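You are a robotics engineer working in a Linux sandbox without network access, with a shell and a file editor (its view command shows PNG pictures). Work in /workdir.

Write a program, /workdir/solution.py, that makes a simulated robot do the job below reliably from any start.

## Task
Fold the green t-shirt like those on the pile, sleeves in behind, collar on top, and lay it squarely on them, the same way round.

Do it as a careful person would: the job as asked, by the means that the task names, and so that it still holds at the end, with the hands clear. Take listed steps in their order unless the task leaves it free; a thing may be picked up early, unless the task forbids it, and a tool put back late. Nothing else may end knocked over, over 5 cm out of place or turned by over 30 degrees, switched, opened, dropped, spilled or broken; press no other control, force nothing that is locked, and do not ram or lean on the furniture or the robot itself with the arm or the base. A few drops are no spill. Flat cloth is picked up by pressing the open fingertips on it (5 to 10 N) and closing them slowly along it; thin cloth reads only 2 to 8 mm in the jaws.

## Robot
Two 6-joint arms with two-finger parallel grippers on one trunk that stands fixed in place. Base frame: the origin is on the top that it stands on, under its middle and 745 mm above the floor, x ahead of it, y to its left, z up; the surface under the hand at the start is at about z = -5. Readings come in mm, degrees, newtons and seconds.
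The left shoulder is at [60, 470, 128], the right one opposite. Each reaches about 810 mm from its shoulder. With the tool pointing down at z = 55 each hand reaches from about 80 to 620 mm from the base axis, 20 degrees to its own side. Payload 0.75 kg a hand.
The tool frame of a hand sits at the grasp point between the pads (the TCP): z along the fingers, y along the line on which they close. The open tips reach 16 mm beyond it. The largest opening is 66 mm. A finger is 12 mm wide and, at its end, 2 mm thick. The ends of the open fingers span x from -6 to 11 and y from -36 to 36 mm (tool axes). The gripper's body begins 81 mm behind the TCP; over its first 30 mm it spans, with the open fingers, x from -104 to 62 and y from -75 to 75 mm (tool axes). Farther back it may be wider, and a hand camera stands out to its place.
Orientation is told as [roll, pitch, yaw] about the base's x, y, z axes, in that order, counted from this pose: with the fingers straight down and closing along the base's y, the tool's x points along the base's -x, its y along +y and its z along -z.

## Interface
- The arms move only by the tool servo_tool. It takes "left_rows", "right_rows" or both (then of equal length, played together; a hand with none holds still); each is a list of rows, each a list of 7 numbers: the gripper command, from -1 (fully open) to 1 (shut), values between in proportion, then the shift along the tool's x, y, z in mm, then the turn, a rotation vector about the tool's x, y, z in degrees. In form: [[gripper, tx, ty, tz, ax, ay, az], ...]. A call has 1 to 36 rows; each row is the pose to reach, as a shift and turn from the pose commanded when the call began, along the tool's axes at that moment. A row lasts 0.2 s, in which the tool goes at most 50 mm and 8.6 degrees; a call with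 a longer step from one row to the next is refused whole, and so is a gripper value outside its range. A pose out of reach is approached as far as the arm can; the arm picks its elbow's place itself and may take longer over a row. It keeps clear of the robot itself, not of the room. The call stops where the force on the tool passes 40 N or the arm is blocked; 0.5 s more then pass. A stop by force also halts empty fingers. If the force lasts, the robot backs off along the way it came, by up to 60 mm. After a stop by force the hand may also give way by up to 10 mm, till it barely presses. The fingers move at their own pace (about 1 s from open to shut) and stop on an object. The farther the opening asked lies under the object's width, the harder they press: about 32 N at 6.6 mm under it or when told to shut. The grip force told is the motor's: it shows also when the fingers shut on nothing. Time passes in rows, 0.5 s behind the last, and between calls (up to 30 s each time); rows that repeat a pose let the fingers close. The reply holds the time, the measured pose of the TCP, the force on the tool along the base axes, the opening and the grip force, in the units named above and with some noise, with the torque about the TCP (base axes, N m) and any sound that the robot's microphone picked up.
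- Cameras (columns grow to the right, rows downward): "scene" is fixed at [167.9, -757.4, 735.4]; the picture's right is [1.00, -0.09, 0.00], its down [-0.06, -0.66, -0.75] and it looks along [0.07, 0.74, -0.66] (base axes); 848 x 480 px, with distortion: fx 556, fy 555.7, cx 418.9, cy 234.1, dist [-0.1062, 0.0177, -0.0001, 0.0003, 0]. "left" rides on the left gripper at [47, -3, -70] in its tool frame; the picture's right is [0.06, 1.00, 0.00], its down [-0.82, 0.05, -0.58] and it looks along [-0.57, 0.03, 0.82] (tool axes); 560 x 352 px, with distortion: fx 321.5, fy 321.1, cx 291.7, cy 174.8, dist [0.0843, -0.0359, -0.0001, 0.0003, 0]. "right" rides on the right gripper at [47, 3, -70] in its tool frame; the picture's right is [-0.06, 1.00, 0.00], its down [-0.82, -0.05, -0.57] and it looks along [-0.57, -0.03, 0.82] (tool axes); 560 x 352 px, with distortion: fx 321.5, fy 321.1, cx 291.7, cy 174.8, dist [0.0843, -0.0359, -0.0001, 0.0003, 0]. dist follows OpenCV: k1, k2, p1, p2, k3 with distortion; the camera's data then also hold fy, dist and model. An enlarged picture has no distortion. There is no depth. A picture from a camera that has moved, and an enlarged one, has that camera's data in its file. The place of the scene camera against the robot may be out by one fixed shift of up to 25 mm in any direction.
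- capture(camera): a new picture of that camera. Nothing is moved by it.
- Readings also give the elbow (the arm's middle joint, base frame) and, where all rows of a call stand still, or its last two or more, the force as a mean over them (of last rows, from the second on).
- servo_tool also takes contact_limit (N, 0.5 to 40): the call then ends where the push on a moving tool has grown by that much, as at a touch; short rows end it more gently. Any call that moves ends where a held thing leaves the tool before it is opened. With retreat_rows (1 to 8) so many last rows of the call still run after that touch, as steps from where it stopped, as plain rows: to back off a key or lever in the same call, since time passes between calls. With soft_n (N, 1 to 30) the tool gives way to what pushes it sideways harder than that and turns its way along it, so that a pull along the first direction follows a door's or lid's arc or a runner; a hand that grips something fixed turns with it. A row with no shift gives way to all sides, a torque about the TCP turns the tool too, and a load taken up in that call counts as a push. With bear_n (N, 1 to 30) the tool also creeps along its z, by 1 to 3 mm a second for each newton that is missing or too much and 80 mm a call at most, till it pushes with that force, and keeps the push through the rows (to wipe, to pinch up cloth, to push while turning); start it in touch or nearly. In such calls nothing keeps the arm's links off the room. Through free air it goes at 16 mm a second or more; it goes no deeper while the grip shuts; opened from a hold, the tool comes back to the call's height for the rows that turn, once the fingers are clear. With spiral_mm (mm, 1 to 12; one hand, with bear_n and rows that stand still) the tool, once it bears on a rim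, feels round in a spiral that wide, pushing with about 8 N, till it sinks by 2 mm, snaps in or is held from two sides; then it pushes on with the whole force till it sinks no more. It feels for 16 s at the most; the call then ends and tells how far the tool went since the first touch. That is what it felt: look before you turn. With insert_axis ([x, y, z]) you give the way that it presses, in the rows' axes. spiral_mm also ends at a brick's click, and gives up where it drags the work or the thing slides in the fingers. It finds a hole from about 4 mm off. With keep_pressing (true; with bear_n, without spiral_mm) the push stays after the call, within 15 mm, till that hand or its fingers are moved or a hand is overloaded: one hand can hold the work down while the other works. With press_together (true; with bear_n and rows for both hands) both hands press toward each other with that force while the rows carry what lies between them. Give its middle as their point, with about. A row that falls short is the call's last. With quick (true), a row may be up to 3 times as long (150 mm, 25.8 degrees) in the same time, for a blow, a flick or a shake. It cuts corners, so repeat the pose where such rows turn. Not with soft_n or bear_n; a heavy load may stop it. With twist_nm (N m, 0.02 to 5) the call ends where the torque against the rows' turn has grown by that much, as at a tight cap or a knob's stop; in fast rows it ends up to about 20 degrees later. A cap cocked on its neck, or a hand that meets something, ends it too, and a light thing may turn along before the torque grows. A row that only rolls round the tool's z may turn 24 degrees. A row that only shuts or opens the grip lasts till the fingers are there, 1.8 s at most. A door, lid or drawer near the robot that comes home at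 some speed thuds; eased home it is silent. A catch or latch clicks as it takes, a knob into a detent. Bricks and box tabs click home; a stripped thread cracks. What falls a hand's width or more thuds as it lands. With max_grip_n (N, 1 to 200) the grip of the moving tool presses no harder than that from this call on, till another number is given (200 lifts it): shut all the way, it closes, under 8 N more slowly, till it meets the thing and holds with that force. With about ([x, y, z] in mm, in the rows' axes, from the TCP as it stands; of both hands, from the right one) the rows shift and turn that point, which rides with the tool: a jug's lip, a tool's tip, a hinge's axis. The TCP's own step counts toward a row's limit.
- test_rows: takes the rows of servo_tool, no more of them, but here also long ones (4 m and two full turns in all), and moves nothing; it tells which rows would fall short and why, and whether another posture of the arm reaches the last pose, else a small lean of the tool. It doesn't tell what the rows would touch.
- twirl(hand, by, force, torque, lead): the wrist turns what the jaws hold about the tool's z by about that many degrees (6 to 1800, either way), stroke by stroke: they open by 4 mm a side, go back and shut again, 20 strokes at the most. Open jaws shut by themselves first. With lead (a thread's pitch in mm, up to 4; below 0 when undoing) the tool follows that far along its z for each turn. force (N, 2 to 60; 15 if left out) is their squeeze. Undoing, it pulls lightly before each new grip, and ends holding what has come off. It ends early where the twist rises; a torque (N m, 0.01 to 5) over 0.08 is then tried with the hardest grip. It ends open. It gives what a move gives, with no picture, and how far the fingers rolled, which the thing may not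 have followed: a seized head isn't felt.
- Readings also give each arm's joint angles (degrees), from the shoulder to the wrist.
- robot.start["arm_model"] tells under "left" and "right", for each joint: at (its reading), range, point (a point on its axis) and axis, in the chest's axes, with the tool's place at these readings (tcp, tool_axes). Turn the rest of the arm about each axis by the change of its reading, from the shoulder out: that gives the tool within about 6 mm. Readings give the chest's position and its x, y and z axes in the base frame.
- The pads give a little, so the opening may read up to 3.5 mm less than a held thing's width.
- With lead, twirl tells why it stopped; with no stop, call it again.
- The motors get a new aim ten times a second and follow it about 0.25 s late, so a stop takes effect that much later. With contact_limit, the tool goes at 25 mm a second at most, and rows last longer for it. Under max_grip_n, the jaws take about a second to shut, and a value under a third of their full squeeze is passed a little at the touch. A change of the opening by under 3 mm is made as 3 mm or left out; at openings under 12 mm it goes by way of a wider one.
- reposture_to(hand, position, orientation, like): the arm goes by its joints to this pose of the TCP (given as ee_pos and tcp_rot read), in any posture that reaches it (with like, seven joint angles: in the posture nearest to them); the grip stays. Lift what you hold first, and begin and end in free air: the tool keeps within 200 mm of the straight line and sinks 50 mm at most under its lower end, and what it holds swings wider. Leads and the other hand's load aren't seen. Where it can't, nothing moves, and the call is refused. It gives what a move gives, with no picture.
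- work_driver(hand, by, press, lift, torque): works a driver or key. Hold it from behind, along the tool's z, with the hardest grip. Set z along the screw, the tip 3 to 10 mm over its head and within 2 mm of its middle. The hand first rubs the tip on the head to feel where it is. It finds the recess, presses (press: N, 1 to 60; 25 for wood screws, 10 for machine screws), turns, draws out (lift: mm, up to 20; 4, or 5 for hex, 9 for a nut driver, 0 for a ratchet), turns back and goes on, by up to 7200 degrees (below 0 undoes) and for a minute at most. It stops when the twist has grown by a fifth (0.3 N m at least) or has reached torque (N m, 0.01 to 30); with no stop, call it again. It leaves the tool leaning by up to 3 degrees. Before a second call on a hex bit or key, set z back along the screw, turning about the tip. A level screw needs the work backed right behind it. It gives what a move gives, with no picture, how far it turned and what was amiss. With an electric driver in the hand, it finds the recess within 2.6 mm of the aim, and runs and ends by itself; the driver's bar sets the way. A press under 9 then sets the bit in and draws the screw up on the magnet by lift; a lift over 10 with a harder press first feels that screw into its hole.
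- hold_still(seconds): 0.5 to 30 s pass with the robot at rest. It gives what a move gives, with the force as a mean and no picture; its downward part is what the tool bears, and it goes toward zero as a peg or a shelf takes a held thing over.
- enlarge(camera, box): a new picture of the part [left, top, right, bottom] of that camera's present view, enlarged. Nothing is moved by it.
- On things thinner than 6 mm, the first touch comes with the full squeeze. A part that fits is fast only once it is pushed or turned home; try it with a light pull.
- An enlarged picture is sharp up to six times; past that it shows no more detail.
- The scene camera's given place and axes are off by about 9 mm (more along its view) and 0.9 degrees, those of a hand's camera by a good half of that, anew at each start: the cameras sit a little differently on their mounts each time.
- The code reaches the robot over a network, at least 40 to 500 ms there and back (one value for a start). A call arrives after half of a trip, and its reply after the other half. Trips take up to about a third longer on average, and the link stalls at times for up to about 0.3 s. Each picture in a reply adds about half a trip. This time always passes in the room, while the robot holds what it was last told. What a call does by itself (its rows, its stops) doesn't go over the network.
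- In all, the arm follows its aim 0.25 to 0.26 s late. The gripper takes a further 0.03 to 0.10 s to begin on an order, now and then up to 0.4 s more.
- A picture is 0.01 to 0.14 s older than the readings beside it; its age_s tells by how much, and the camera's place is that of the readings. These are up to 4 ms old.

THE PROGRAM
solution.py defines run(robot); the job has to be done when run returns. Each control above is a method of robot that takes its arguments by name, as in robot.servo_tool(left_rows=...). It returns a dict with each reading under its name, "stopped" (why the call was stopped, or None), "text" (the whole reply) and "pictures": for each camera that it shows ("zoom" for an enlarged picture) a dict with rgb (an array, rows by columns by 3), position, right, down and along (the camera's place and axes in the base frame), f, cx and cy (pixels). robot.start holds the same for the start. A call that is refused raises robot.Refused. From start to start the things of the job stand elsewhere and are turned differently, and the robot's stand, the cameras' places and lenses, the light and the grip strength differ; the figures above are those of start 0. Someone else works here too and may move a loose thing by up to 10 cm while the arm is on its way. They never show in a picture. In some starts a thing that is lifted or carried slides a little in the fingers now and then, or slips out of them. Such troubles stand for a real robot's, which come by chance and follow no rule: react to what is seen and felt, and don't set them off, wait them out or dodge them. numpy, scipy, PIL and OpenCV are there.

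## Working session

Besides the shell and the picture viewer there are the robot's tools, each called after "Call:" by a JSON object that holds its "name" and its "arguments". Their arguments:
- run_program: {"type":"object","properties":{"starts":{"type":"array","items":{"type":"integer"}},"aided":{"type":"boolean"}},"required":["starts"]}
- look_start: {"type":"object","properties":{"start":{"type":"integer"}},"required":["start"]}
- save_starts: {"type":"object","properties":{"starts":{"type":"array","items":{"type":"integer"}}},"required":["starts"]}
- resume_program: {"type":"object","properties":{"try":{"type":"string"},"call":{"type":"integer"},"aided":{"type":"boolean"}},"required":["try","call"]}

Start 0 reads:
time_s: 0.0
left_ee_pos: [328.6, 473.4, 261.8]
left_tcp_rot: [0.1, 1.1, 0.0]
left_wrist_force: [0.1, 0.2, 0.5]
left_ft_torque: [-0.02, -0.04, -0.01]
left_width: 65.9
left_gripper_force: 0.0
left_joint angles: [-0.6, -16.1, 0.0, 100.6, -0.1, 96.6, -0.8]
left_elbow: [34.0, 470.1, 432.9]
right_ee_pos: [394.5, -470.5, 202.1]
right_tcp_rot: [0.1, 1.1, 0.2]
right_wrist_force: [0.8, -0.9, 0.5]
right_ft_torque: [0.0, -0.01, 0.01]
right_width: 65.9
right_gripper_force: 0.0
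right_joint angles: [-0.2, -3.7, 0.0, 99.4, 0.1, 85.5, -0.4]
right_elbow: [99.8, -470.1, 431.0]
chest position: [0.1, 0.2, 128.1]
chest axes: [[1.0, 0.0, 0.0], [0.0, 1.0, 0.0], [0.0, 0.0, 1.0]]
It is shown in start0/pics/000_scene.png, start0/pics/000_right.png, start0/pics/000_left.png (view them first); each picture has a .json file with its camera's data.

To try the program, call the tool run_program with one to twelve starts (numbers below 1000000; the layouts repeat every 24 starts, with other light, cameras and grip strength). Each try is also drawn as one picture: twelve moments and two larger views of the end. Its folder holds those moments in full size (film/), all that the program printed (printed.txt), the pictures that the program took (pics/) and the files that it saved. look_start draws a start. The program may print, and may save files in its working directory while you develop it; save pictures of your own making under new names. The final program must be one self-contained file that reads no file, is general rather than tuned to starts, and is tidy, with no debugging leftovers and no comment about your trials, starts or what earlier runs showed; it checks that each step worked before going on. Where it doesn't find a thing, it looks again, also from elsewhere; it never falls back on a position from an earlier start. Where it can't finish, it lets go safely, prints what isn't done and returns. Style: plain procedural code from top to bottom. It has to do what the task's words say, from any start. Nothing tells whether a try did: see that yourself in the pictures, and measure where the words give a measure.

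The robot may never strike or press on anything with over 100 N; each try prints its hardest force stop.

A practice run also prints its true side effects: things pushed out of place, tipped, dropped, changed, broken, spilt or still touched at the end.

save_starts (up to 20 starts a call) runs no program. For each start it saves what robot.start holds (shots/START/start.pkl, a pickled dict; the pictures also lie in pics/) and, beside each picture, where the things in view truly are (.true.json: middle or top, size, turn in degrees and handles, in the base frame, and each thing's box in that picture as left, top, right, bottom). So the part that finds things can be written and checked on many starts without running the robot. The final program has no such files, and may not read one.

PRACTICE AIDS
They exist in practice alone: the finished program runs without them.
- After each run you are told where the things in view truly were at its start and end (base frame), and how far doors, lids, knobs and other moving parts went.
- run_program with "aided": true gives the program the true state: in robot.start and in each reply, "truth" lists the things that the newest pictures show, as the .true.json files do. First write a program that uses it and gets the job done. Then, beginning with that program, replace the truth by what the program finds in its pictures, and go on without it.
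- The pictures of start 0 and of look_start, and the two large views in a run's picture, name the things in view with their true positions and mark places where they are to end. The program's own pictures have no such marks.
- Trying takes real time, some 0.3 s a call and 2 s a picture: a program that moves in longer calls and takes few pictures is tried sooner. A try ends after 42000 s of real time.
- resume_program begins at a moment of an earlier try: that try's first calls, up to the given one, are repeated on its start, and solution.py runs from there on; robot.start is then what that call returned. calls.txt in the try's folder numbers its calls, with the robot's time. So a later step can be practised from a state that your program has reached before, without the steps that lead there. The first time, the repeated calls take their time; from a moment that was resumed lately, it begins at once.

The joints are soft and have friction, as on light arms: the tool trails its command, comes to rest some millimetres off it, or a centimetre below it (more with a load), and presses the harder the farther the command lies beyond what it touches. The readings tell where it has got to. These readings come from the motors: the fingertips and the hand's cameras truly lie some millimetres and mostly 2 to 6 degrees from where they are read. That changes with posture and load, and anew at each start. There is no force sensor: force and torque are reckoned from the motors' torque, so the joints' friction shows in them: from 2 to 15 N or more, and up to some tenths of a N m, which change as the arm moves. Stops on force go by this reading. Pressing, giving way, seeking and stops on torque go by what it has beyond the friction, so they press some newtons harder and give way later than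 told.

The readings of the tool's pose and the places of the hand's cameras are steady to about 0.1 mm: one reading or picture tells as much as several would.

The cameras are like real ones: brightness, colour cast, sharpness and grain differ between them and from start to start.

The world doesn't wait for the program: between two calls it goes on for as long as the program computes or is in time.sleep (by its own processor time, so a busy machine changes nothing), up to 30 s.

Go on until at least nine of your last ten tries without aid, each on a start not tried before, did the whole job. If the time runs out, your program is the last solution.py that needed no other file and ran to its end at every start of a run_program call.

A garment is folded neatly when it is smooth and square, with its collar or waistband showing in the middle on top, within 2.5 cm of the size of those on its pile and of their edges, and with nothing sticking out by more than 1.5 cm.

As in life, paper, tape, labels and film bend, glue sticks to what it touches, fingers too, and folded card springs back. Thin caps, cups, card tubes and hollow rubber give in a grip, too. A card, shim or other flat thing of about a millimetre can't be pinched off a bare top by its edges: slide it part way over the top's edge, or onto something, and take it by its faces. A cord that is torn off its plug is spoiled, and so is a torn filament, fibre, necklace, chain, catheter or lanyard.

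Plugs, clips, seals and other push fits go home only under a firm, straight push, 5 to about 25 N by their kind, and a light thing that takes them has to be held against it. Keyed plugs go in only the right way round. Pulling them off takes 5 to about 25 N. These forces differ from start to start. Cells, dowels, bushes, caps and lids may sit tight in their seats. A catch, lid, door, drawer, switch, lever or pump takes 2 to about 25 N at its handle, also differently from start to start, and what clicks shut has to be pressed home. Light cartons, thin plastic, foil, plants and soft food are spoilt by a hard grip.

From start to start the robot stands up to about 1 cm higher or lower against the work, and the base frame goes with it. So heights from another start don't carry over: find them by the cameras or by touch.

```bash
cd /workdir; ls -laR . | head -50; cat start0/pics/*.json; nproc; python3 -c "import cv2, scipy, numpy; print(cv2.__version__, scipy.__version__, numpy.__version__)"; pip list 2>/dev/null
```

```text
.:
total 16
drwxr-xr-x  4 agent agent 4096 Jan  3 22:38 .
drwxr-xr-x 22 root  root  4096 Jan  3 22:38 ..
drwxr-xr-x  2 agent agent 4096 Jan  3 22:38 pics
drwxr-xr-x  3 agent agent 4096 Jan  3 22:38 start0

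./pics:
total 8
drwxr-xr-x 2 agent agent 4096 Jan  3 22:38 .
drwxr-xr-x 4 agent agent 4096 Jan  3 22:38 ..

./start0:
total 12
drwxr-xr-x 3 agent agent 4096 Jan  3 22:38 .
drwxr-xr-x 4 agent agent 4096 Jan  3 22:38 ..
drwxr-xr-x 2 agent agent 4096 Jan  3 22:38 pics

./start0/pics:
total 1084
drwxr-xr-x 2 agent agent   4096 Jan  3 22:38 .
drwxr-xr-x 3 agent agent   4096 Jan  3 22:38 ..
-rw-r--r-- 1 agent agent    273 Jan  1  1970 000_left.json
-rw-r--r-- 1 agent agent 251707 Jan  1  1970 000_left.png
-rw-r--r-- 1 agent agent    276 Jan  1  1970 000_right.json
-rw-r--r-- 1 agent agent 271397 Jan  1  1970 000_right.png
-rw-r--r-- 1 agent agent    275 Jan  1  1970 000_scene.json
-rw-r--r-- 1 agent agent 558115 Jan  1  1970 000_scene.png
{"position": [283.0, 470.2, 331.0], "right": [-0.0593, 0.9983, 0.0034], "down": [0.8269, 0.0472, 0.5603], "along": [0.5592, 0.036, -0.8282], "f": 321.5, "cx": 291.7, "cy": 174.8, "fy": 321.1, "dist": [0.0843, -0.0359, -0.0001, 0.0003, 0], "model": "radial", "age_s": 0.036}{"position": [348.0, -467.7, 273.6], "right": [0.0567, 0.9984, 0.0011], "down": [0.8273, -0.0477, 0.5598], "along": [0.5589, -0.0308, -0.8287], "f": 321.5, "cx": 291.7, "cy": 174.8, "fy": 321.1, "dist": [0.0843, -0.0359, -0.0001, 0.0003, 0], "model": "radial", "age_s": 0.057}{"position": [167.9, -757.4, 735.4], "right": [0.9959, -0.0901, 0.0], "down": [-0.0599, -0.6618, -0.7472], "along": [0.0673, 0.7442, -0.6645], "f": 556.0, "cx": 418.9, "cy": 234.1, "fy": 555.7, "dist": [-0.1062, 0.0177, -0.0001, 0.0003, 0], "model": "radial", "age_s": 0.124}2
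4.12.0 1.16.1 2.3.5
```

View /workdir/start0/pics/000_scene.png

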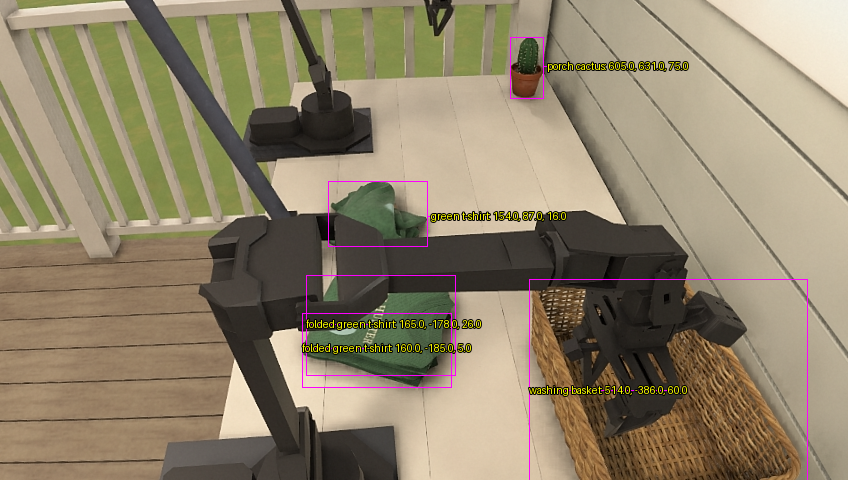

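View /workdir/start0/pics/000_right.png

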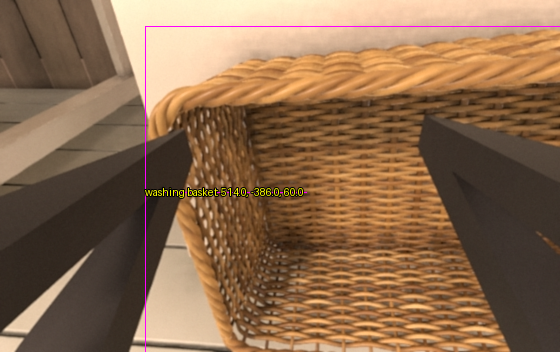

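View /workdir/start0/pics/000_left.png

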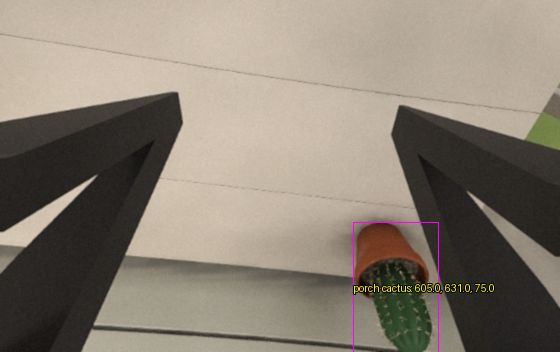

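Call:
{"name": "save_starts", "arguments": {"starts": [0,1,2,3,4,5,6,7,8,9,10,11]}}

```text
shots/0: start.pkl, pics/000_scene.true.json, pics/000_right.true.json, pics/000_left.true.json
shots/1: start.pkl, pics/000_scene.true.json, pics/000_right.true.json, pics/000_left.true.json
shots/2: start.pkl, pics/000_scene.true.json, pics/000_right.true.json, pics/000_left.true.json
shots/3: start.pkl, pics/000_scene.true.json, pics/000_right.true.json, pics/000_left.true.json
shots/4: start.pkl, pics/000_scene.true.json, pics/000_right.true.json, pics/000_left.true.json
shots/5: start.pkl, pics/000_scene.true.json, pics/000_right.true.json, pics/000_left.true.json
shots/6: start.pkl, pics/000_scene.true.json, pics/000_right.true.json, pics/000_left.true.json
shots/7: start.pkl, pics/000_scene.true.json, pics/000_right.true.json, pics/000_left.true.json
shots/8: start.pkl, pics/000_scene.true.json, pics/000_right.true.json, pics/000_left.true.json
shots/9: start.pkl, pics/000_scene.true.json, pics/000_right.true.json, pics/000_left.true.json
shots/10: start.pkl, pics/000_scene.true.json, pics/000_right.true.json, pics/000_left.true.json
shots/11: start.pkl, pics/000_scene.true.json, pics/000_right.true.json, pics/000_left.true.json
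```

Call:
{"name": "look_start", "arguments": {"start": 1}}

```text
time_s: 0.0
left_ee_pos: [309.5, 370.3, 237.5]
left_tcp_rot: [0.5, 1.0, 0.0]
left_wrist_force: [0.3, -0.1, -0.4]
left_ft_torque: [0.0, -0.03, 0.0]
left_width: 66.0
left_gripper_force: 0.0
left_joint angles: [21.8, -16.3, 0.0, 105.5, 0.0, 92.0, 21.7]
left_elbow: [34.9, 480.0, 433.0]
right_ee_pos: [394.8, -469.8, 202.0]
right_tcp_rot: [-0.1, 1.1, 0.2]
right_wrist_force: [-0.8, 0.5, 0.5]
right_ft_torque: [0.05, 0.0, -0.01]
right_width: 66.0
right_gripper_force: 0.1
right_joint angles: [0.1, -3.7, 0.0, 99.4, -0.1, 85.5, -0.2]
right_elbow: [100.0, -470.0, 431.1]
chest position: [0.0, 0.1, 127.9]
chest axes: [[1.0, 0.0, 0.0], [0.0, 1.0, 0.0], [0.0, 0.0, 1.0]]
pictures: runs/002_start1/pics/000_scene.png, runs/002_start1/pics/000_right.png, runs/002_start1/pics/000_left.png
```

Call:
{"name": "save_starts", "arguments": {"starts": [12,13,14,15,16,17,18,19,20,21,22,23]}}

```text
shots/12: start.pkl, pics/000_scene.true.json, pics/000_right.true.json, pics/000_left.true.json
shots/13: start.pkl, pics/000_scene.true.json, pics/000_right.true.json, pics/000_left.true.json
shots/14: start.pkl, pics/000_scene.true.json, pics/000_right.true.json, pics/000_left.true.json
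shots/15: start.pkl, pics/000_scene.true.json, pics/000_right.true.json, pics/000_left.true.json
shots/16: start.pkl, pics/000_scene.true.json, pics/000_right.true.json, pics/000_left.true.json
shots/17: start.pkl, pics/000_scene.true.json, pics/000_right.true.json, pics/000_left.true.json
shots/18: start.pkl, pics/000_scene.true.json, pics/000_right.true.json, pics/000_left.true.json
shots/19: start.pkl, pics/000_scene.true.json, pics/000_right.true.json, pics/000_left.true.json
shots/20: start.pkl, pics/000_scene.true.json, pics/000_right.true.json, pics/000_left.true.json
shots/21: start.pkl, pics/000_scene.true.json, pics/000_right.true.json, pics/000_left.true.json
shots/22: start.pkl, pics/000_scene.true.json, pics/000_right.true.json, pics/000_left.true.json
shots/23: start.pkl, pics/000_scene.true.json, pics/000_right.true.json, pics/000_left.true.json
```

```bash
cd /workdir; ls shots/0 shots/0/pics; cat shots/0/pics/000_scene.true.json; echo; python3 -c "
import pickle
d=pickle.load(open('shots/0/start.pkl','rb'))
for k,v in d.items():
    if k=='pictures':
        for c,p in v.items(): print(c,{a:(b if a!='rgb' else b.shape) for a,b in p.items()})
    else: print(k,':',v)
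"
```

```text
shots/0:
pics
start.pkl

shots/0/pics:
000_left.json
000_left.png
000_left.true.json
000_right.json
000_right.png
000_right.true.json
000_scene.json
000_scene.png
000_scene.true.json
{"time_s": 0.0, "things": [{"name": "green t-shirt", "centre": [154.0, 87.0, 16.0], "corners": [[265.0, 83.0, 5.0], [137.0, 215.0, 0.0], [43.0, 105.0, 10.0], [127.0, -5.0, 11.0]], "top_z": 60.0, "own_corners": [[99.0, 80.0, -2.0], [159.0, 91.0, -4.0], [166.0, 18.0, -4.0], [148.0, 210.0, -4.0]], "lies_open": 0.22, "neck": [208.0, 106.0, -3.0], "box": [328, 181, 427, 246]}, {"name": "washing basket", "centre": [514.0, -386.0, 60.0], "size": [360.0, 250.0, 130.0], "yaw": -88.0, "tilt": 0, "foot_top_z": [-5.0, 125.0], "box": [529, 279, 807, 496]}, {"name": "porch cactus", "centre": [605.0, 631.0, 75.0], "size": [90.0, 88.0, 161.0], "yaw": -92.0, "tilt": 0, "foot_top_z": [-5.0, 156.0], "box": [510, 37, 543, 98]}, {"name": "folded green t-shirt", "centre": [165.0, -178.0, 26.0], "size": [189.0, 229.0, 21.0], "yaw": -108.0, "tilt": 0, "foot_top_z": [15.0, 36.0], "box": [306, 275, 455, 375]}, {"name": "folded green t-shirt", "centre": [160.0, -185.0, 5.0], "size": [189.0, 229.0, 21.0], "yaw": -111.0, "tilt": 0, "foot_top_z": [-8.0, 17.0], "box": [302, 313, 451, 387]}]}
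stopped : None
text : time_s: 0.0
left_ee_pos: [328.6, 473.4, 261.8]
left_tcp_rot: [0.1, 1.1, 0.0]
left_wrist_force: [0.1, 0.2, 0.5]
left_ft_torque: [-0.02, -0.04, -0.01]
left_width: 65.9
left_gripper_force: 0.0
left_joint angles: [-0.6, -16.1, 0.0, 100.6, -0.1, 96.6, -0.8]
left_elbow: [34.0, 470.1, 432.9]
right_ee_pos: [394.5, -470.5, 202.1]
right_tcp_rot: [0.1, 1.1, 0.2]
right_wrist_force: [0.8, -0.9, 0.5]
right_ft_torque: [0.0, -0.01, 0.01]
right_width: 65.9
right_gripper_force: 0.0
right_joint angles: [-0.2, -3.7, 0.0, 99.4, 0.1, 85.5, -0.4]
right_elbow: [99.8, -470.1, 431.0]
chest position: [0.1, 0.2, 128.1]
chest axes: [[1.0, 0.0, 0.0], [0.0, 1.0, 0.0], [0.0, 0.0, 1.0]]
time_s : 0.0
left_ee_pos : [328.6, 473.4, 261.8]
left_tcp_rot : [0.1, 1.1, 0.0]
left_wrist_force : [0.1, 0.2, 0.5]
left_ft_torque : [-0.02, -0.04, -0.01]
left_width : 65.9
left_gripper_force : 0.0
left_joint angles : [-0.6, -16.1, 0.0, 100.6, -0.1, 96.6, -0.8]
left_elbow : [34.0, 470.1, 432.9]
right_ee_pos : [394.5, -470.5, 202.1]
right_tcp_rot : [0.1, 1.1, 0.2]
right_wrist_force : [0.8, -0.9, 0.5]
right_ft_torque : [0.0, -0.01, 0.01]
right_width : 65.9
right_gripper_force : 0.0
right_joint angles : [-0.2, -3.7, 0.0, 99.4, 0.1, 85.5, -0.4]
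right_elbow : [99.8, -470.1, 431.0]
chest position : [0.1, 0.2, 128.1]
chest axes : [[1.0, 0.0, 0.0], [0.0, 1.0, 0.0], [0.0, 0.0, 1.0]]
scene {'position': array([ 167.9, -757.4,  735.4]), 'right': array([ 0.9959, -0.0901,  0.    ]), 'down': array([-0.0599, -0.6618, -0.7472]), 'along': array([ 0.0673,  0.7442, -0.6645]), 'f': 556.0, 'cx': 418.9, 'cy': 234.1, 'fy': 555.7, 'dist': array([-1.062e-01,  1.770e-02, -1.000e-04,  3.000e-04,  0.000e+00]), 'model': 'radial', 'age_s': 0.124, 'rgb': (480, 848, 3)}
right {'position': array([ 348. , -467.7,  273.6]), 'right': array([0.0567, 0.9984, 0.0011]), 'down': array([ 0.8273, -0.0477,  0.5598]), 'along': array([ 0.5589, -0.0308, -0.8287]), 'f': 321.5, 'cx': 291.7, 'cy': 174.8, 'fy': 321.1, 'dist': array([ 0.0843, -0.0359, -0.0001,  0.0003,  0.    ]), 'model': 'radial', 'age_s': 0.057, 'rgb': (352, 560, 3)}
left {'position': array([283. , 470.2, 331. ]), 'right': array([-0.0593,  0.9983,  0.0034]), 'down': array([0.8269, 0.0472, 0.5603]), 'along': array([ 0.5592,  0.036 , -0.8282]), 'f': 321.5, 'cx': 291.7, 'cy': 174.8, 'fy': 321.1, 'dist': array([ 0.0843, -0.0359, -0.0001,  0.0003,  0.    ]), 'model': 'radial', 'age_s': 0.036, 'rgb': (352, 560, 3)}
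arm_model : {'left': {'at': [-0.65, -16.09, 0.0, 100.61, -0.14, 96.62, -0.75], 'range': [[-175.0, 175.0], [-104.0, 70.0], [0.0, 0.0], [2.0, 178.0], [-175.0, 175.0], [-105.0, 126.0], [-175.0, 175.0]], 'point': [[60.0, 470.0, -48.0], [60.0, 470.0, 0.0], [60.0, 470.0, 0.0], [34.1, 469.7, 304.8], [233.2, 472.0, 323.9], [332.7, 473.1, 333.4], [330.6, 473.3, 228.7]], 'axis': [[0.0, 0.0, -1.0], [-0.0113, 0.9999, 0.0], [0.0, 0.0, 0.0], [-0.0113, 0.9999, 0.0], [-0.9954, -0.0113, -0.0954], [-0.0116, 0.9999, 0.0025], [0.02, -0.0023, 0.9998]], 'slides': [False, False, False, False, False, False, False], 'tcp': [328.8, 473.5, 133.7], 'tool_axes': [[-0.9998, 0.0008, 0.0192], [0.0008, 1.0, 0.0023], [-0.0192, 0.0023, -0.9998]]}, 'right': {'at': [-0.15, -3.72, 0.0, 99.36, 0.1, 85.54, -0.37], 'range': [[-175.0, 175.0], [-104.0, 70.0], [0.0, 0.0], [2.0, 178.0], [-175.0, 175.0], [-105.0, 126.0], [-175.0, 175.0]], 'point': [[60.0, -470.0, -48.0], [60.0, -470.0, 0.0], [60.0, -470.0, 0.0], [100.0, -470.1, 303.3], [299.0, -470.6, 283.6], [398.5, -470.9, 273.8], [396.4, -470.7, 169.0]], 'axis': [[0.0, 0.0, 1.0], [0.0027, 1.0, 0.0], [0.0, 0.0, 0.0], [0.0027, 1.0, 0.0], [0.9951, -0.0026, -0.0983], [0.0028, 1.0, 0.0017], [-0.0207, 0.0018, -0.9998]], 'slides': [False, False, False, False, False, False, False], 'tcp': [394.5, -470.5, 74.1], 'tool_axes': [[-0.9998, -0.0029, 0.0199], [-0.0029, 1.0, 0.0018], [-0.0199, 0.0018, -0.9998]]}}
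```

```bash
cd /workdir; mkdir -p v; python3 -c "
import pickle, json, numpy as np, cv2
ims=[]
for s in range(24):
    d=pickle.load(open(f'shots/{s}/start.pkl','rb'))
    im=d['pictures']['scene']['rgb'][:,:,::-1].copy()
    cv2.putText(im,str(s),(10,30),0,1,(0,0,255),2)
    ims.append(im)
    t=json.load(open(f'shots/{s}/pics/000_scene.true.json'))
    print(s, d['left_ee_pos'], d['right_ee_pos'], d['pictures']['scene']['position'], d['pictures']['scene']['along'])
    for th in t['things']:
        th.pop('box'); print('   ',list(th.values()))
for k in range(4):
    g=np.vstack([np.hstack(ims[k*6+i*2:k*6+i*2+2]) for i in range(3)])
    cv2.imwrite(f'v/starts{k}.png',g)
"
```

```text
0 [328.6, 473.4, 261.8] [394.5, -470.5, 202.1] [ 167.9 -757.4  735.4] [ 0.0673  0.7442 -0.6645]
    ['green t-shirt', [154.0, 87.0, 16.0], [[265.0, 83.0, 5.0], [137.0, 215.0, 0.0], [43.0, 105.0, 10.0], [127.0, -5.0, 11.0]], 60.0, [[99.0, 80.0, -2.0], [159.0, 91.0, -4.0], [166.0, 18.0, -4.0], [148.0, 210.0, -4.0]], 0.22, [208.0, 106.0, -3.0]]
    ['washing basket', [514.0, -386.0, 60.0], [360.0, 250.0, 130.0], -88.0, 0, [-5.0, 125.0]]
    ['porch cactus', [605.0, 631.0, 75.0], [90.0, 88.0, 161.0], -92.0, 0, [-5.0, 156.0]]
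    ['folded green t-shirt', [165.0, -178.0, 26.0], [189.0, 229.0, 21.0], -108.0, 0, [15.0, 36.0]]
    ['folded green t-shirt', [160.0, -185.0, 5.0], [189.0, 229.0, 21.0], -111.0, 0, [-8.0, 17.0]]
1 [309.5, 370.3, 237.5] [394.8, -469.8, 202.0] [-418.3  694.4  917.2] [ 0.528  -0.5793 -0.621 ]
    ['green t-shirt', [149.0, 182.0, 13.0], [[257.0, 207.0, 1.0], [101.0, 301.0, -4.0], [38.0, 171.0, 6.0], [147.0, 87.0, 7.0]], 56.0, [[98.0, 162.0, -6.0], [154.0, 187.0, -7.0], [178.0, 118.0, -8.0], [112.0, 299.0, -8.0]], 0.22, [197.0, 214.0, -7.0]]
    ['washing basket', [450.0, -338.0, 56.0], [360.0, 250.0, 130.0], -97.0, 0, [-9.0, 121.0]]
    ['folded green t-shirt', [143.0, -234.0, 22.0], [189.0, 229.0, 21.0], -124.0, 0, [12.0, 32.0]]
    ['folded green t-shirt', [137.0, -235.0, 1.0], [189.0, 229.0, 21.0], -127.0, 0, [-11.0, 13.0]]
2 [298.8, 421.4, 308.5] [394.5, -469.4, 201.7] [ 339.2 -664.5  810.5] [-0.2308  0.7818 -0.5793]
    ['green t-shirt', [164.0, 107.0, 13.0], [[273.0, 130.0, 2.0], [118.0, 227.0, -4.0], [53.0, 98.0, 6.0], [161.0, 12.0, 8.0]], 56.0, [[112.0, 87.0, -6.0], [169.0, 112.0, -7.0], [193.0, 43.0, -8.0], [129.0, 225.0, -7.0]], 0.22, [213.0, 139.0, -7.0]]Traceback (most recent call last):
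  File "<string>", line 12, in <module>
    th.pop('box'); print('   ',list(th.values()))
    ~~~~~~^^^^^^^
KeyError: 'box'
```

View /workdir/v/starts0.png

```text
The path /workdir/v/starts0.png does not exist. Please provide a valid path.
```

```bash
cd /workdir; mkdir -p v; python3 -c "
import pickle, json, numpy as np, cv2
ims=[]
for s in range(24):
    d=pickle.load(open(f'shots/{s}/start.pkl','rb'))
    im=d['pictures']['scene']['rgb'][:,:,::-1].copy()
    cv2.putText(im,str(s),(10,30),0,1,(0,0,255),2)
    ims.append(im)
    t=json.load(open(f'shots/{s}/pics/000_scene.true.json'))
    print(s, d['left_ee_pos'], d['right_ee_pos'], d['pictures']['scene']['position'], d['pictures']['scene']['along'])
    for th in t['things']:
        th.pop('box',0); th.pop('corners',0); print('   ',str(list(th.values())).replace('.0',''))
for k in range(4):
    g=np.vstack([np.hstack(ims[k*6+i*2:k*6+i*2+2]) for i in range(3)])
    cv2.imwrite(f'v/starts{k}.png',g)
"
```

```text
0 [328.6, 473.4, 261.8] [394.5, -470.5, 202.1] [ 167.9 -757.4  735.4] [ 0.0673  0.7442 -0.6645]
    ['green t-shirt', [154, 87, 16], 60, [[99, 80, -2], [159, 91, -4], [166, 18, -4], [148, 210, -4]], 0.22, [208, 106, -3]]
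    ['washing basket', [514, -386, 60], [360, 250, 130], -88, 0, [-5, 125]]
    ['porch cactus', [605, 631, 75], [90, 88, 161], -92, 0, [-5, 156]]
    ['folded green t-shirt', [165, -178, 26], [189, 229, 21], -108, 0, [15, 36]]
    ['folded green t-shirt', [160, -185, 5], [189, 229, 21], -111, 0, [-8, 17]]
1 [309.5, 370.3, 237.5] [394.8, -469.8, 202.0] [-418.3  694.4  917.2] [ 0.528  -0.5793 -0.621 ]
    ['green t-shirt', [149, 182, 13], 56, [[98, 162, -6], [154, 187, -7], [178, 118, -8], [112, 299, -8]], 0.22, [197, 214, -7]]
    ['washing basket', [450, -338, 56], [360, 250, 130], -97, 0, [-9, 121]]
    ['folded green t-shirt', [143, -234, 22], [189, 229, 21], -124, 0, [12, 32]]
    ['folded green t-shirt', [137, -235, 1], [189, 229, 21], -127, 0, [-11, 13]]
2 [298.8, 421.4, 308.5] [394.5, -469.4, 201.7] [ 339.2 -664.5  810.5] [-0.2308  0.7818 -0.5793]
    ['green t-shirt', [164, 107, 13], 56, [[112, 87, -6], [169, 112, -7], [193, 43, -8], [129, 225, -7]], 0.22, [213, 139, -7]]
    ['washing basket', [459, -429, 56], [360, 250, 130], -92, 0, [-9, 121]]
    ['folded green t-shirt', [94, -242, 22], [189, 229, 21], -96, 0, [12, 33]]
3 [394.3, 471.4, 201.9] [260.3, -388.0, 346.8] [915.1  63.1 776. ] [-0.7963 -0.0168 -0.6046]
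    ['green t-shirt', [84, -240, 19], 63, [[126, -204, 1], [81, -247, -1], [36, -189, -1], [157, -339, -1]], 0.22, [49, -286, 0]]
4 [315.7, 347.6, 334.0] [394.4, -469.5, 202.0] [-218.4  460.6  749.5] [ 0.6018 -0.44   -0.6665]
    ['green t-shirt', [157, 136, 13], 56, [[108, 111, -6], [161, 142, -7], [192, 75, -8], [109, 249, -8]], 0.22, [202, 173, -7]]
    ['washing basket', [474, -320, 56], [360, 250, 130], -93, 0, [-9, 121]]
    ['folded green t-shirt', [198, -208, 22], [189, 229, 21], -90, 0, [12, 32]]
    ['folded green t-shirt', [200, -212, 1], [189, 229, 21], -93, 0, [-11, 13]]
5 [294.1, 441.6, 286.7] [394.6, -470.5, 202.0] [-424.5  472.8  655.7] [ 0.6408 -0.5359 -0.5496]
    ['green t-shirt', [125, 191, 16], 59, [[73, 170, -3], [129, 196, -4], [154, 127, -5], [86, 308, -4]], 0.22, [172, 224, -4]]
    ['washing basket', [583, -278, 59], [360, 250, 130], -78, 0, [-6, 124]]
    ['folded green t-shirt', [170, -216, 25], [189, 229, 21], -99, 0, [15, 36]]
    ['folded green t-shirt', [166, -224, 4], [189, 229, 21], -102, 0, [-8, 17]]
    ['porch cactus', [494, 739, 75], [90, 88, 161], -82, 0, [-6, 155]]
6 [318.2, 480.9, 274.9] [394.5, -469.4, 202.1] [-457.4  578.6 1108. ] [ 0.5785 -0.3546 -0.7345]
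    ['green t-shirt', [81, 222, 21], 64, [[26, 214, 3], [87, 227, 1], [96, 154, 1], [70, 345, 1]], 0.22, [135, 243, 1]]
    ['washing basket', [403, -370, 65], [360, 250, 130], -96, 0, [0, 130]]
    ['porch cactus', [646, 622, 80], [90, 88, 161], -100, 0, [0, 161]]
7 [329.8, 415.2, 320.4] [394.1, -468.9, 201.2] [-165.   394.7  897. ] [ 0.5308 -0.333  -0.7794]
    ['green t-shirt', [142, 130, 12], 55, [[93, 104, -6], [146, 136, -8], [179, 71, -8], [90, 242, -8]], 0.22, [185, 169, -8]]
    ['washing basket', [540, -311, 56], [360, 250, 130], -85, 0, [-9, 121]]
    ['folded green t-shirt', [166, -179, 22], [189, 229, 21], -85, 0, [11, 32]]
    ['folded green t-shirt', [168, -185, 1], [189, 229, 21], -87, 0, [-12, 13]]
8 [307.0, 472.6, 343.4] [394.8, -469.6, 202.1] [ 263.  -567.5  974.9] [-0.1455  0.7232 -0.6751]
    ['green t-shirt', [125, 142, 20], 63, [[71, 128, 1], [130, 147, 0], [145, 75, -1], [103, 263, 0]], 0.22, [176, 168, 0]]
    ['washing basket', [557, -241, 63], [360, 250, 130], -75, 0, [-2, 128]]
    ['folded green t-shirt', [101, -200, 29], [189, 229, 21], -72, 0, [19, 40]]
    ['porch cactus', [427, 772, 79], [90, 88, 161], -79, 0, [-2, 159]]
9 [302.3, 386.6, 321.1] [394.4, -470.1, 201.6] [ 671.5 -548.4  759.7] [-0.5441  0.4697 -0.6952]
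    ['green t-shirt', [99, 229, 19], 62, [[44, 222, 1], [104, 234, -1], [112, 161, -1], [90, 352, -1]], 0.22, [153, 250, -1]]
    ['washing basket', [524, -251, 63], [360, 250, 130], -80, 0, [-2, 128]]
    ['folded green t-shirt', [165, -208, 29], [189, 229, 21], -88, 0, [18, 39]]
    ['folded green t-shirt', [165, -220, 8], [189, 229, 21], -91, 0, [-5, 20]]
10 [230.6, 349.8, 356.5] [394.3, -469.9, 201.8] [ 579.2 -734.   645.2] [-0.4136  0.7192 -0.5583]
    ['green t-shirt', [155, 143, 20], 63, [[101, 130, 1], [160, 148, 0], [175, 76, 0], [135, 265, 0]], 0.22, [207, 168, 0]]
    ['washing basket', [541, -240, 64], [360, 250, 130], -74, 0, [-1, 129]]
11 [301.3, 470.9, 280.6] [394.5, -469.9, 201.7] [-409.3  325.7  816.7] [ 0.6909 -0.2287 -0.6859]
    ['green t-shirt', [114, 163, 15], 58, [[82, 118, -4], [115, 170, -5], [173, 125, -6], [19, 241, -5]], 0.21, [137, 216, -5]]
    ['washing basket', [536, -245, 58], [360, 250, 130], -80, 0, [-7, 123]]
    ['folded green t-shirt', [135, -205, 24], [189, 229, 21], -84, 0, [14, 35]]
    ['folded green t-shirt', [135, -214, 3], [189, 229, 21], -87, 0, [-9, 16]]
    ['porch cactus', [497, 776, 74], [90, 88, 161], -84, 0, [-7, 154]]
12 [394.1, 470.3, 201.7] [359.3, -420.9, 323.7] [-489.   181.   720.3] [ 0.7968 -0.1379 -0.5883]
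    ['green t-shirt', [68, -156, 16], 59, [[118, -133, -3], [63, -161, -4], [36, -93, -5], [110, -271, -4]], 0.22, [21, -190, -4]]
13 [309.8, 282.3, 294.0] [394.3, -471.3, 201.5] [ -13.6 -549.8  877. ] [ 0.3134  0.55   -0.7741]
    ['green t-shirt', [173, 47, 13], 56, [[121, 27, -5], [177, 52, -7], [201, -17, -7], [137, 165, -7]], 0.22, [221, 79, -7]]
    ['washing basket', [397, -477, 57], [360, 250, 130], -98, 0, [-8, 122]]
    ['folded green t-shirt', [126, -259, 23], [189, 229, 21], -108, 0, [12, 33]]
    ['folded green t-shirt', [121, -272, 2], [189, 229, 21], -111, 0, [-11, 14]]
14 [255.5, 364.6, 327.4] [394.3, -469.5, 202.1] [-211.5  297.8  900.2] [ 0.5326 -0.2674 -0.803 ]
    ['green t-shirt', [111, 173, 16], 59, [[57, 162, -3], [116, 178, -4], [129, 106, -5], [95, 295, -4]], 0.22, [164, 197, -4]]
    ['washing basket', [541, -214, 59], [360, 250, 130], -75, 0, [-6, 124]]
    ['folded green t-shirt', [215, -211, 25], [189, 229, 21], -98, 0, [15, 35]]
    ['folded green t-shirt', [211, -217, 4], [189, 229, 21], -101, 0, [-8, 16]]
15 [396.0, 469.8, 280.1] [316.1, -454.0, 287.8] [979.6 106.1 744. ] [-0.8519 -0.0798 -0.5175]
    ['green t-shirt', [90, -145, 12], 55, [[130, -106, -6], [88, -151, -8], [39, -97, -8], [169, -239, -8]], 0.22, [58, -193, -8]]
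16 [282.8, 365.4, 281.4] [394.7, -469.6, 202.2] [-242.8  334.3  862.6] [ 0.5367 -0.3166 -0.7821]
    ['green t-shirt', [49, 179, 21], 64, [[-1, 155, 2], [53, 185, 1], [82, 117, 0], [3, 293, 1]], 0.22, [94, 215, 1]]
    ['washing basket', [481, -293, 64], [360, 250, 130], -77, 0, [-1, 129]]
    ['porch cactus', [388, 725, 80], [90, 88, 161], -81, 0, [-1, 160]]
17 [337.5, 485.3, 327.6] [394.1, -469.8, 201.4] [-494.7   -4.6  843.5] [ 0.7338  0.0307 -0.6787]
    ['green t-shirt', [101, 172, 14], 57, [[56, 140, -5], [103, 179, -6], [145, 118, -7], [35, 277, -6]], 0.22, [139, 216, -6]]
    ['washing basket', [568, -300, 57], [360, 250, 130], -81, 0, [-8, 122]]
    ['folded green t-shirt', [188, -169, 24], [189, 229, 21], -97, 0, [13, 34]]
    ['folded green t-shirt', [186, -179, 2], [189, 229, 21], -100, 0, [-10, 15]]
    ['porch cactus', [530, 721, 73], [90, 88, 161], -85, 0, [-8, 153]]
18 [395.8, 470.4, 280.8] [326.6, -368.2, 287.5] [ 978.4  134.7 1186.4] [-0.6385 -0.0699 -0.7664]
    ['green t-shirt', [139, -250, 16], 59, [[183, -216, -3], [136, -257, -4], [93, -197, -5], [208, -352, -5]], 0.22, [103, -295, -4]]
19 [411.7, 430.0, 255.5] [346.1, -56.5, 213.1] [-227.5  652.5  675.9] [ 0.5333 -0.6205 -0.575 ]
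    ['green t-shirt', [126, 107, 12], 55, [[74, 86, -7], [130, 113, -8], [155, 43, -9], [88, 224, -8]], 0.22, [173, 140, -8]]
    ['porch cactus', [650, 497, 71], [90, 88, 161], -101, 0, [-10, 151]]
    ['folded green t-shirt', [61, -235, 21], [189, 229, 21], -70, 0, [11, 32]]
    ['folded green t-shirt', [61, -246, 0], [189, 229, 21], -73, 0, [-12, 13]]
20 [294.2, 371.4, 304.7] [300.3, -469.8, 324.1] [-170.2  464.6  841.5] [ 0.4961 -0.4568 -0.7384]
    ['green t-shirt', [28, 181, 22], 65, [[-27, 179, 3], [34, 184, 1], [34, 111, 1], [34, 303, 1]], 0.22, [84, 194, 2]]
    ['washing basket', [340, -313, 65], [360, 250, 130], -93, 0, [0, 130]]
21 [316.4, 386.2, 314.3] [394.9, -470.0, 201.9] [-241.4  359.9  844.2] [ 0.5688 -0.2994 -0.7661]
    ['green t-shirt', [88, 206, 13], 56, [[34, 192, -5], [93, 211, -7], [109, 139, -7], [65, 327, -7]], 0.22, [139, 232, -7]]
    ['washing basket', [478, -303, 57], [360, 250, 130], -86, 0, [-8, 122]]
    ['folded green t-shirt', [166, -163, 23], [189, 229, 21], -83, 0, [12, 33]]
    ['folded green t-shirt', [168, -167, 2], [189, 229, 21], -85, 0, [-11, 14]]
22 [318.8, 270.6, 219.0] [344.0, -66.0, 215.9] [-171.8  497.   676.8] [ 0.4568 -0.6008 -0.656 ]
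    ['green t-shirt', [140, 107, 15], 58, [[88, 89, -4], [145, 112, -5], [166, 42, -6], [108, 225, -5]], 0.22, [189, 137, -5]]
    ['folded green t-shirt', [76, -252, 24], [189, 229, 21], -95, 0, [14, 35]]
    ['folded green t-shirt', [74, -263, 3], [189, 229, 21], -98, 0, [-9, 16]]
    ['washing basket', [504, -450, 58], [360, 250, 130], -90, 0, [-7, 123]]
23 [313.1, 463.7, 267.5] [287.3, 8.3, 213.5] [-428.5  -19.9  580.5] [ 0.779   0.2196 -0.5873]
    ['green t-shirt', [-11, 150, 12], 56, [[-66, 151, -6], [-5, 153, -8], [-9, 80, -8], [1, 272, -8]], 0.22, [46, 161, -7]]
    ['washing basket', [326, -312, 56], [360, 250, 130], -91, 0, [-9, 121]]
    ['porch cactus', [466, 700, 71], [90, 88, 161], -95, 0, [-9, 152]]
```

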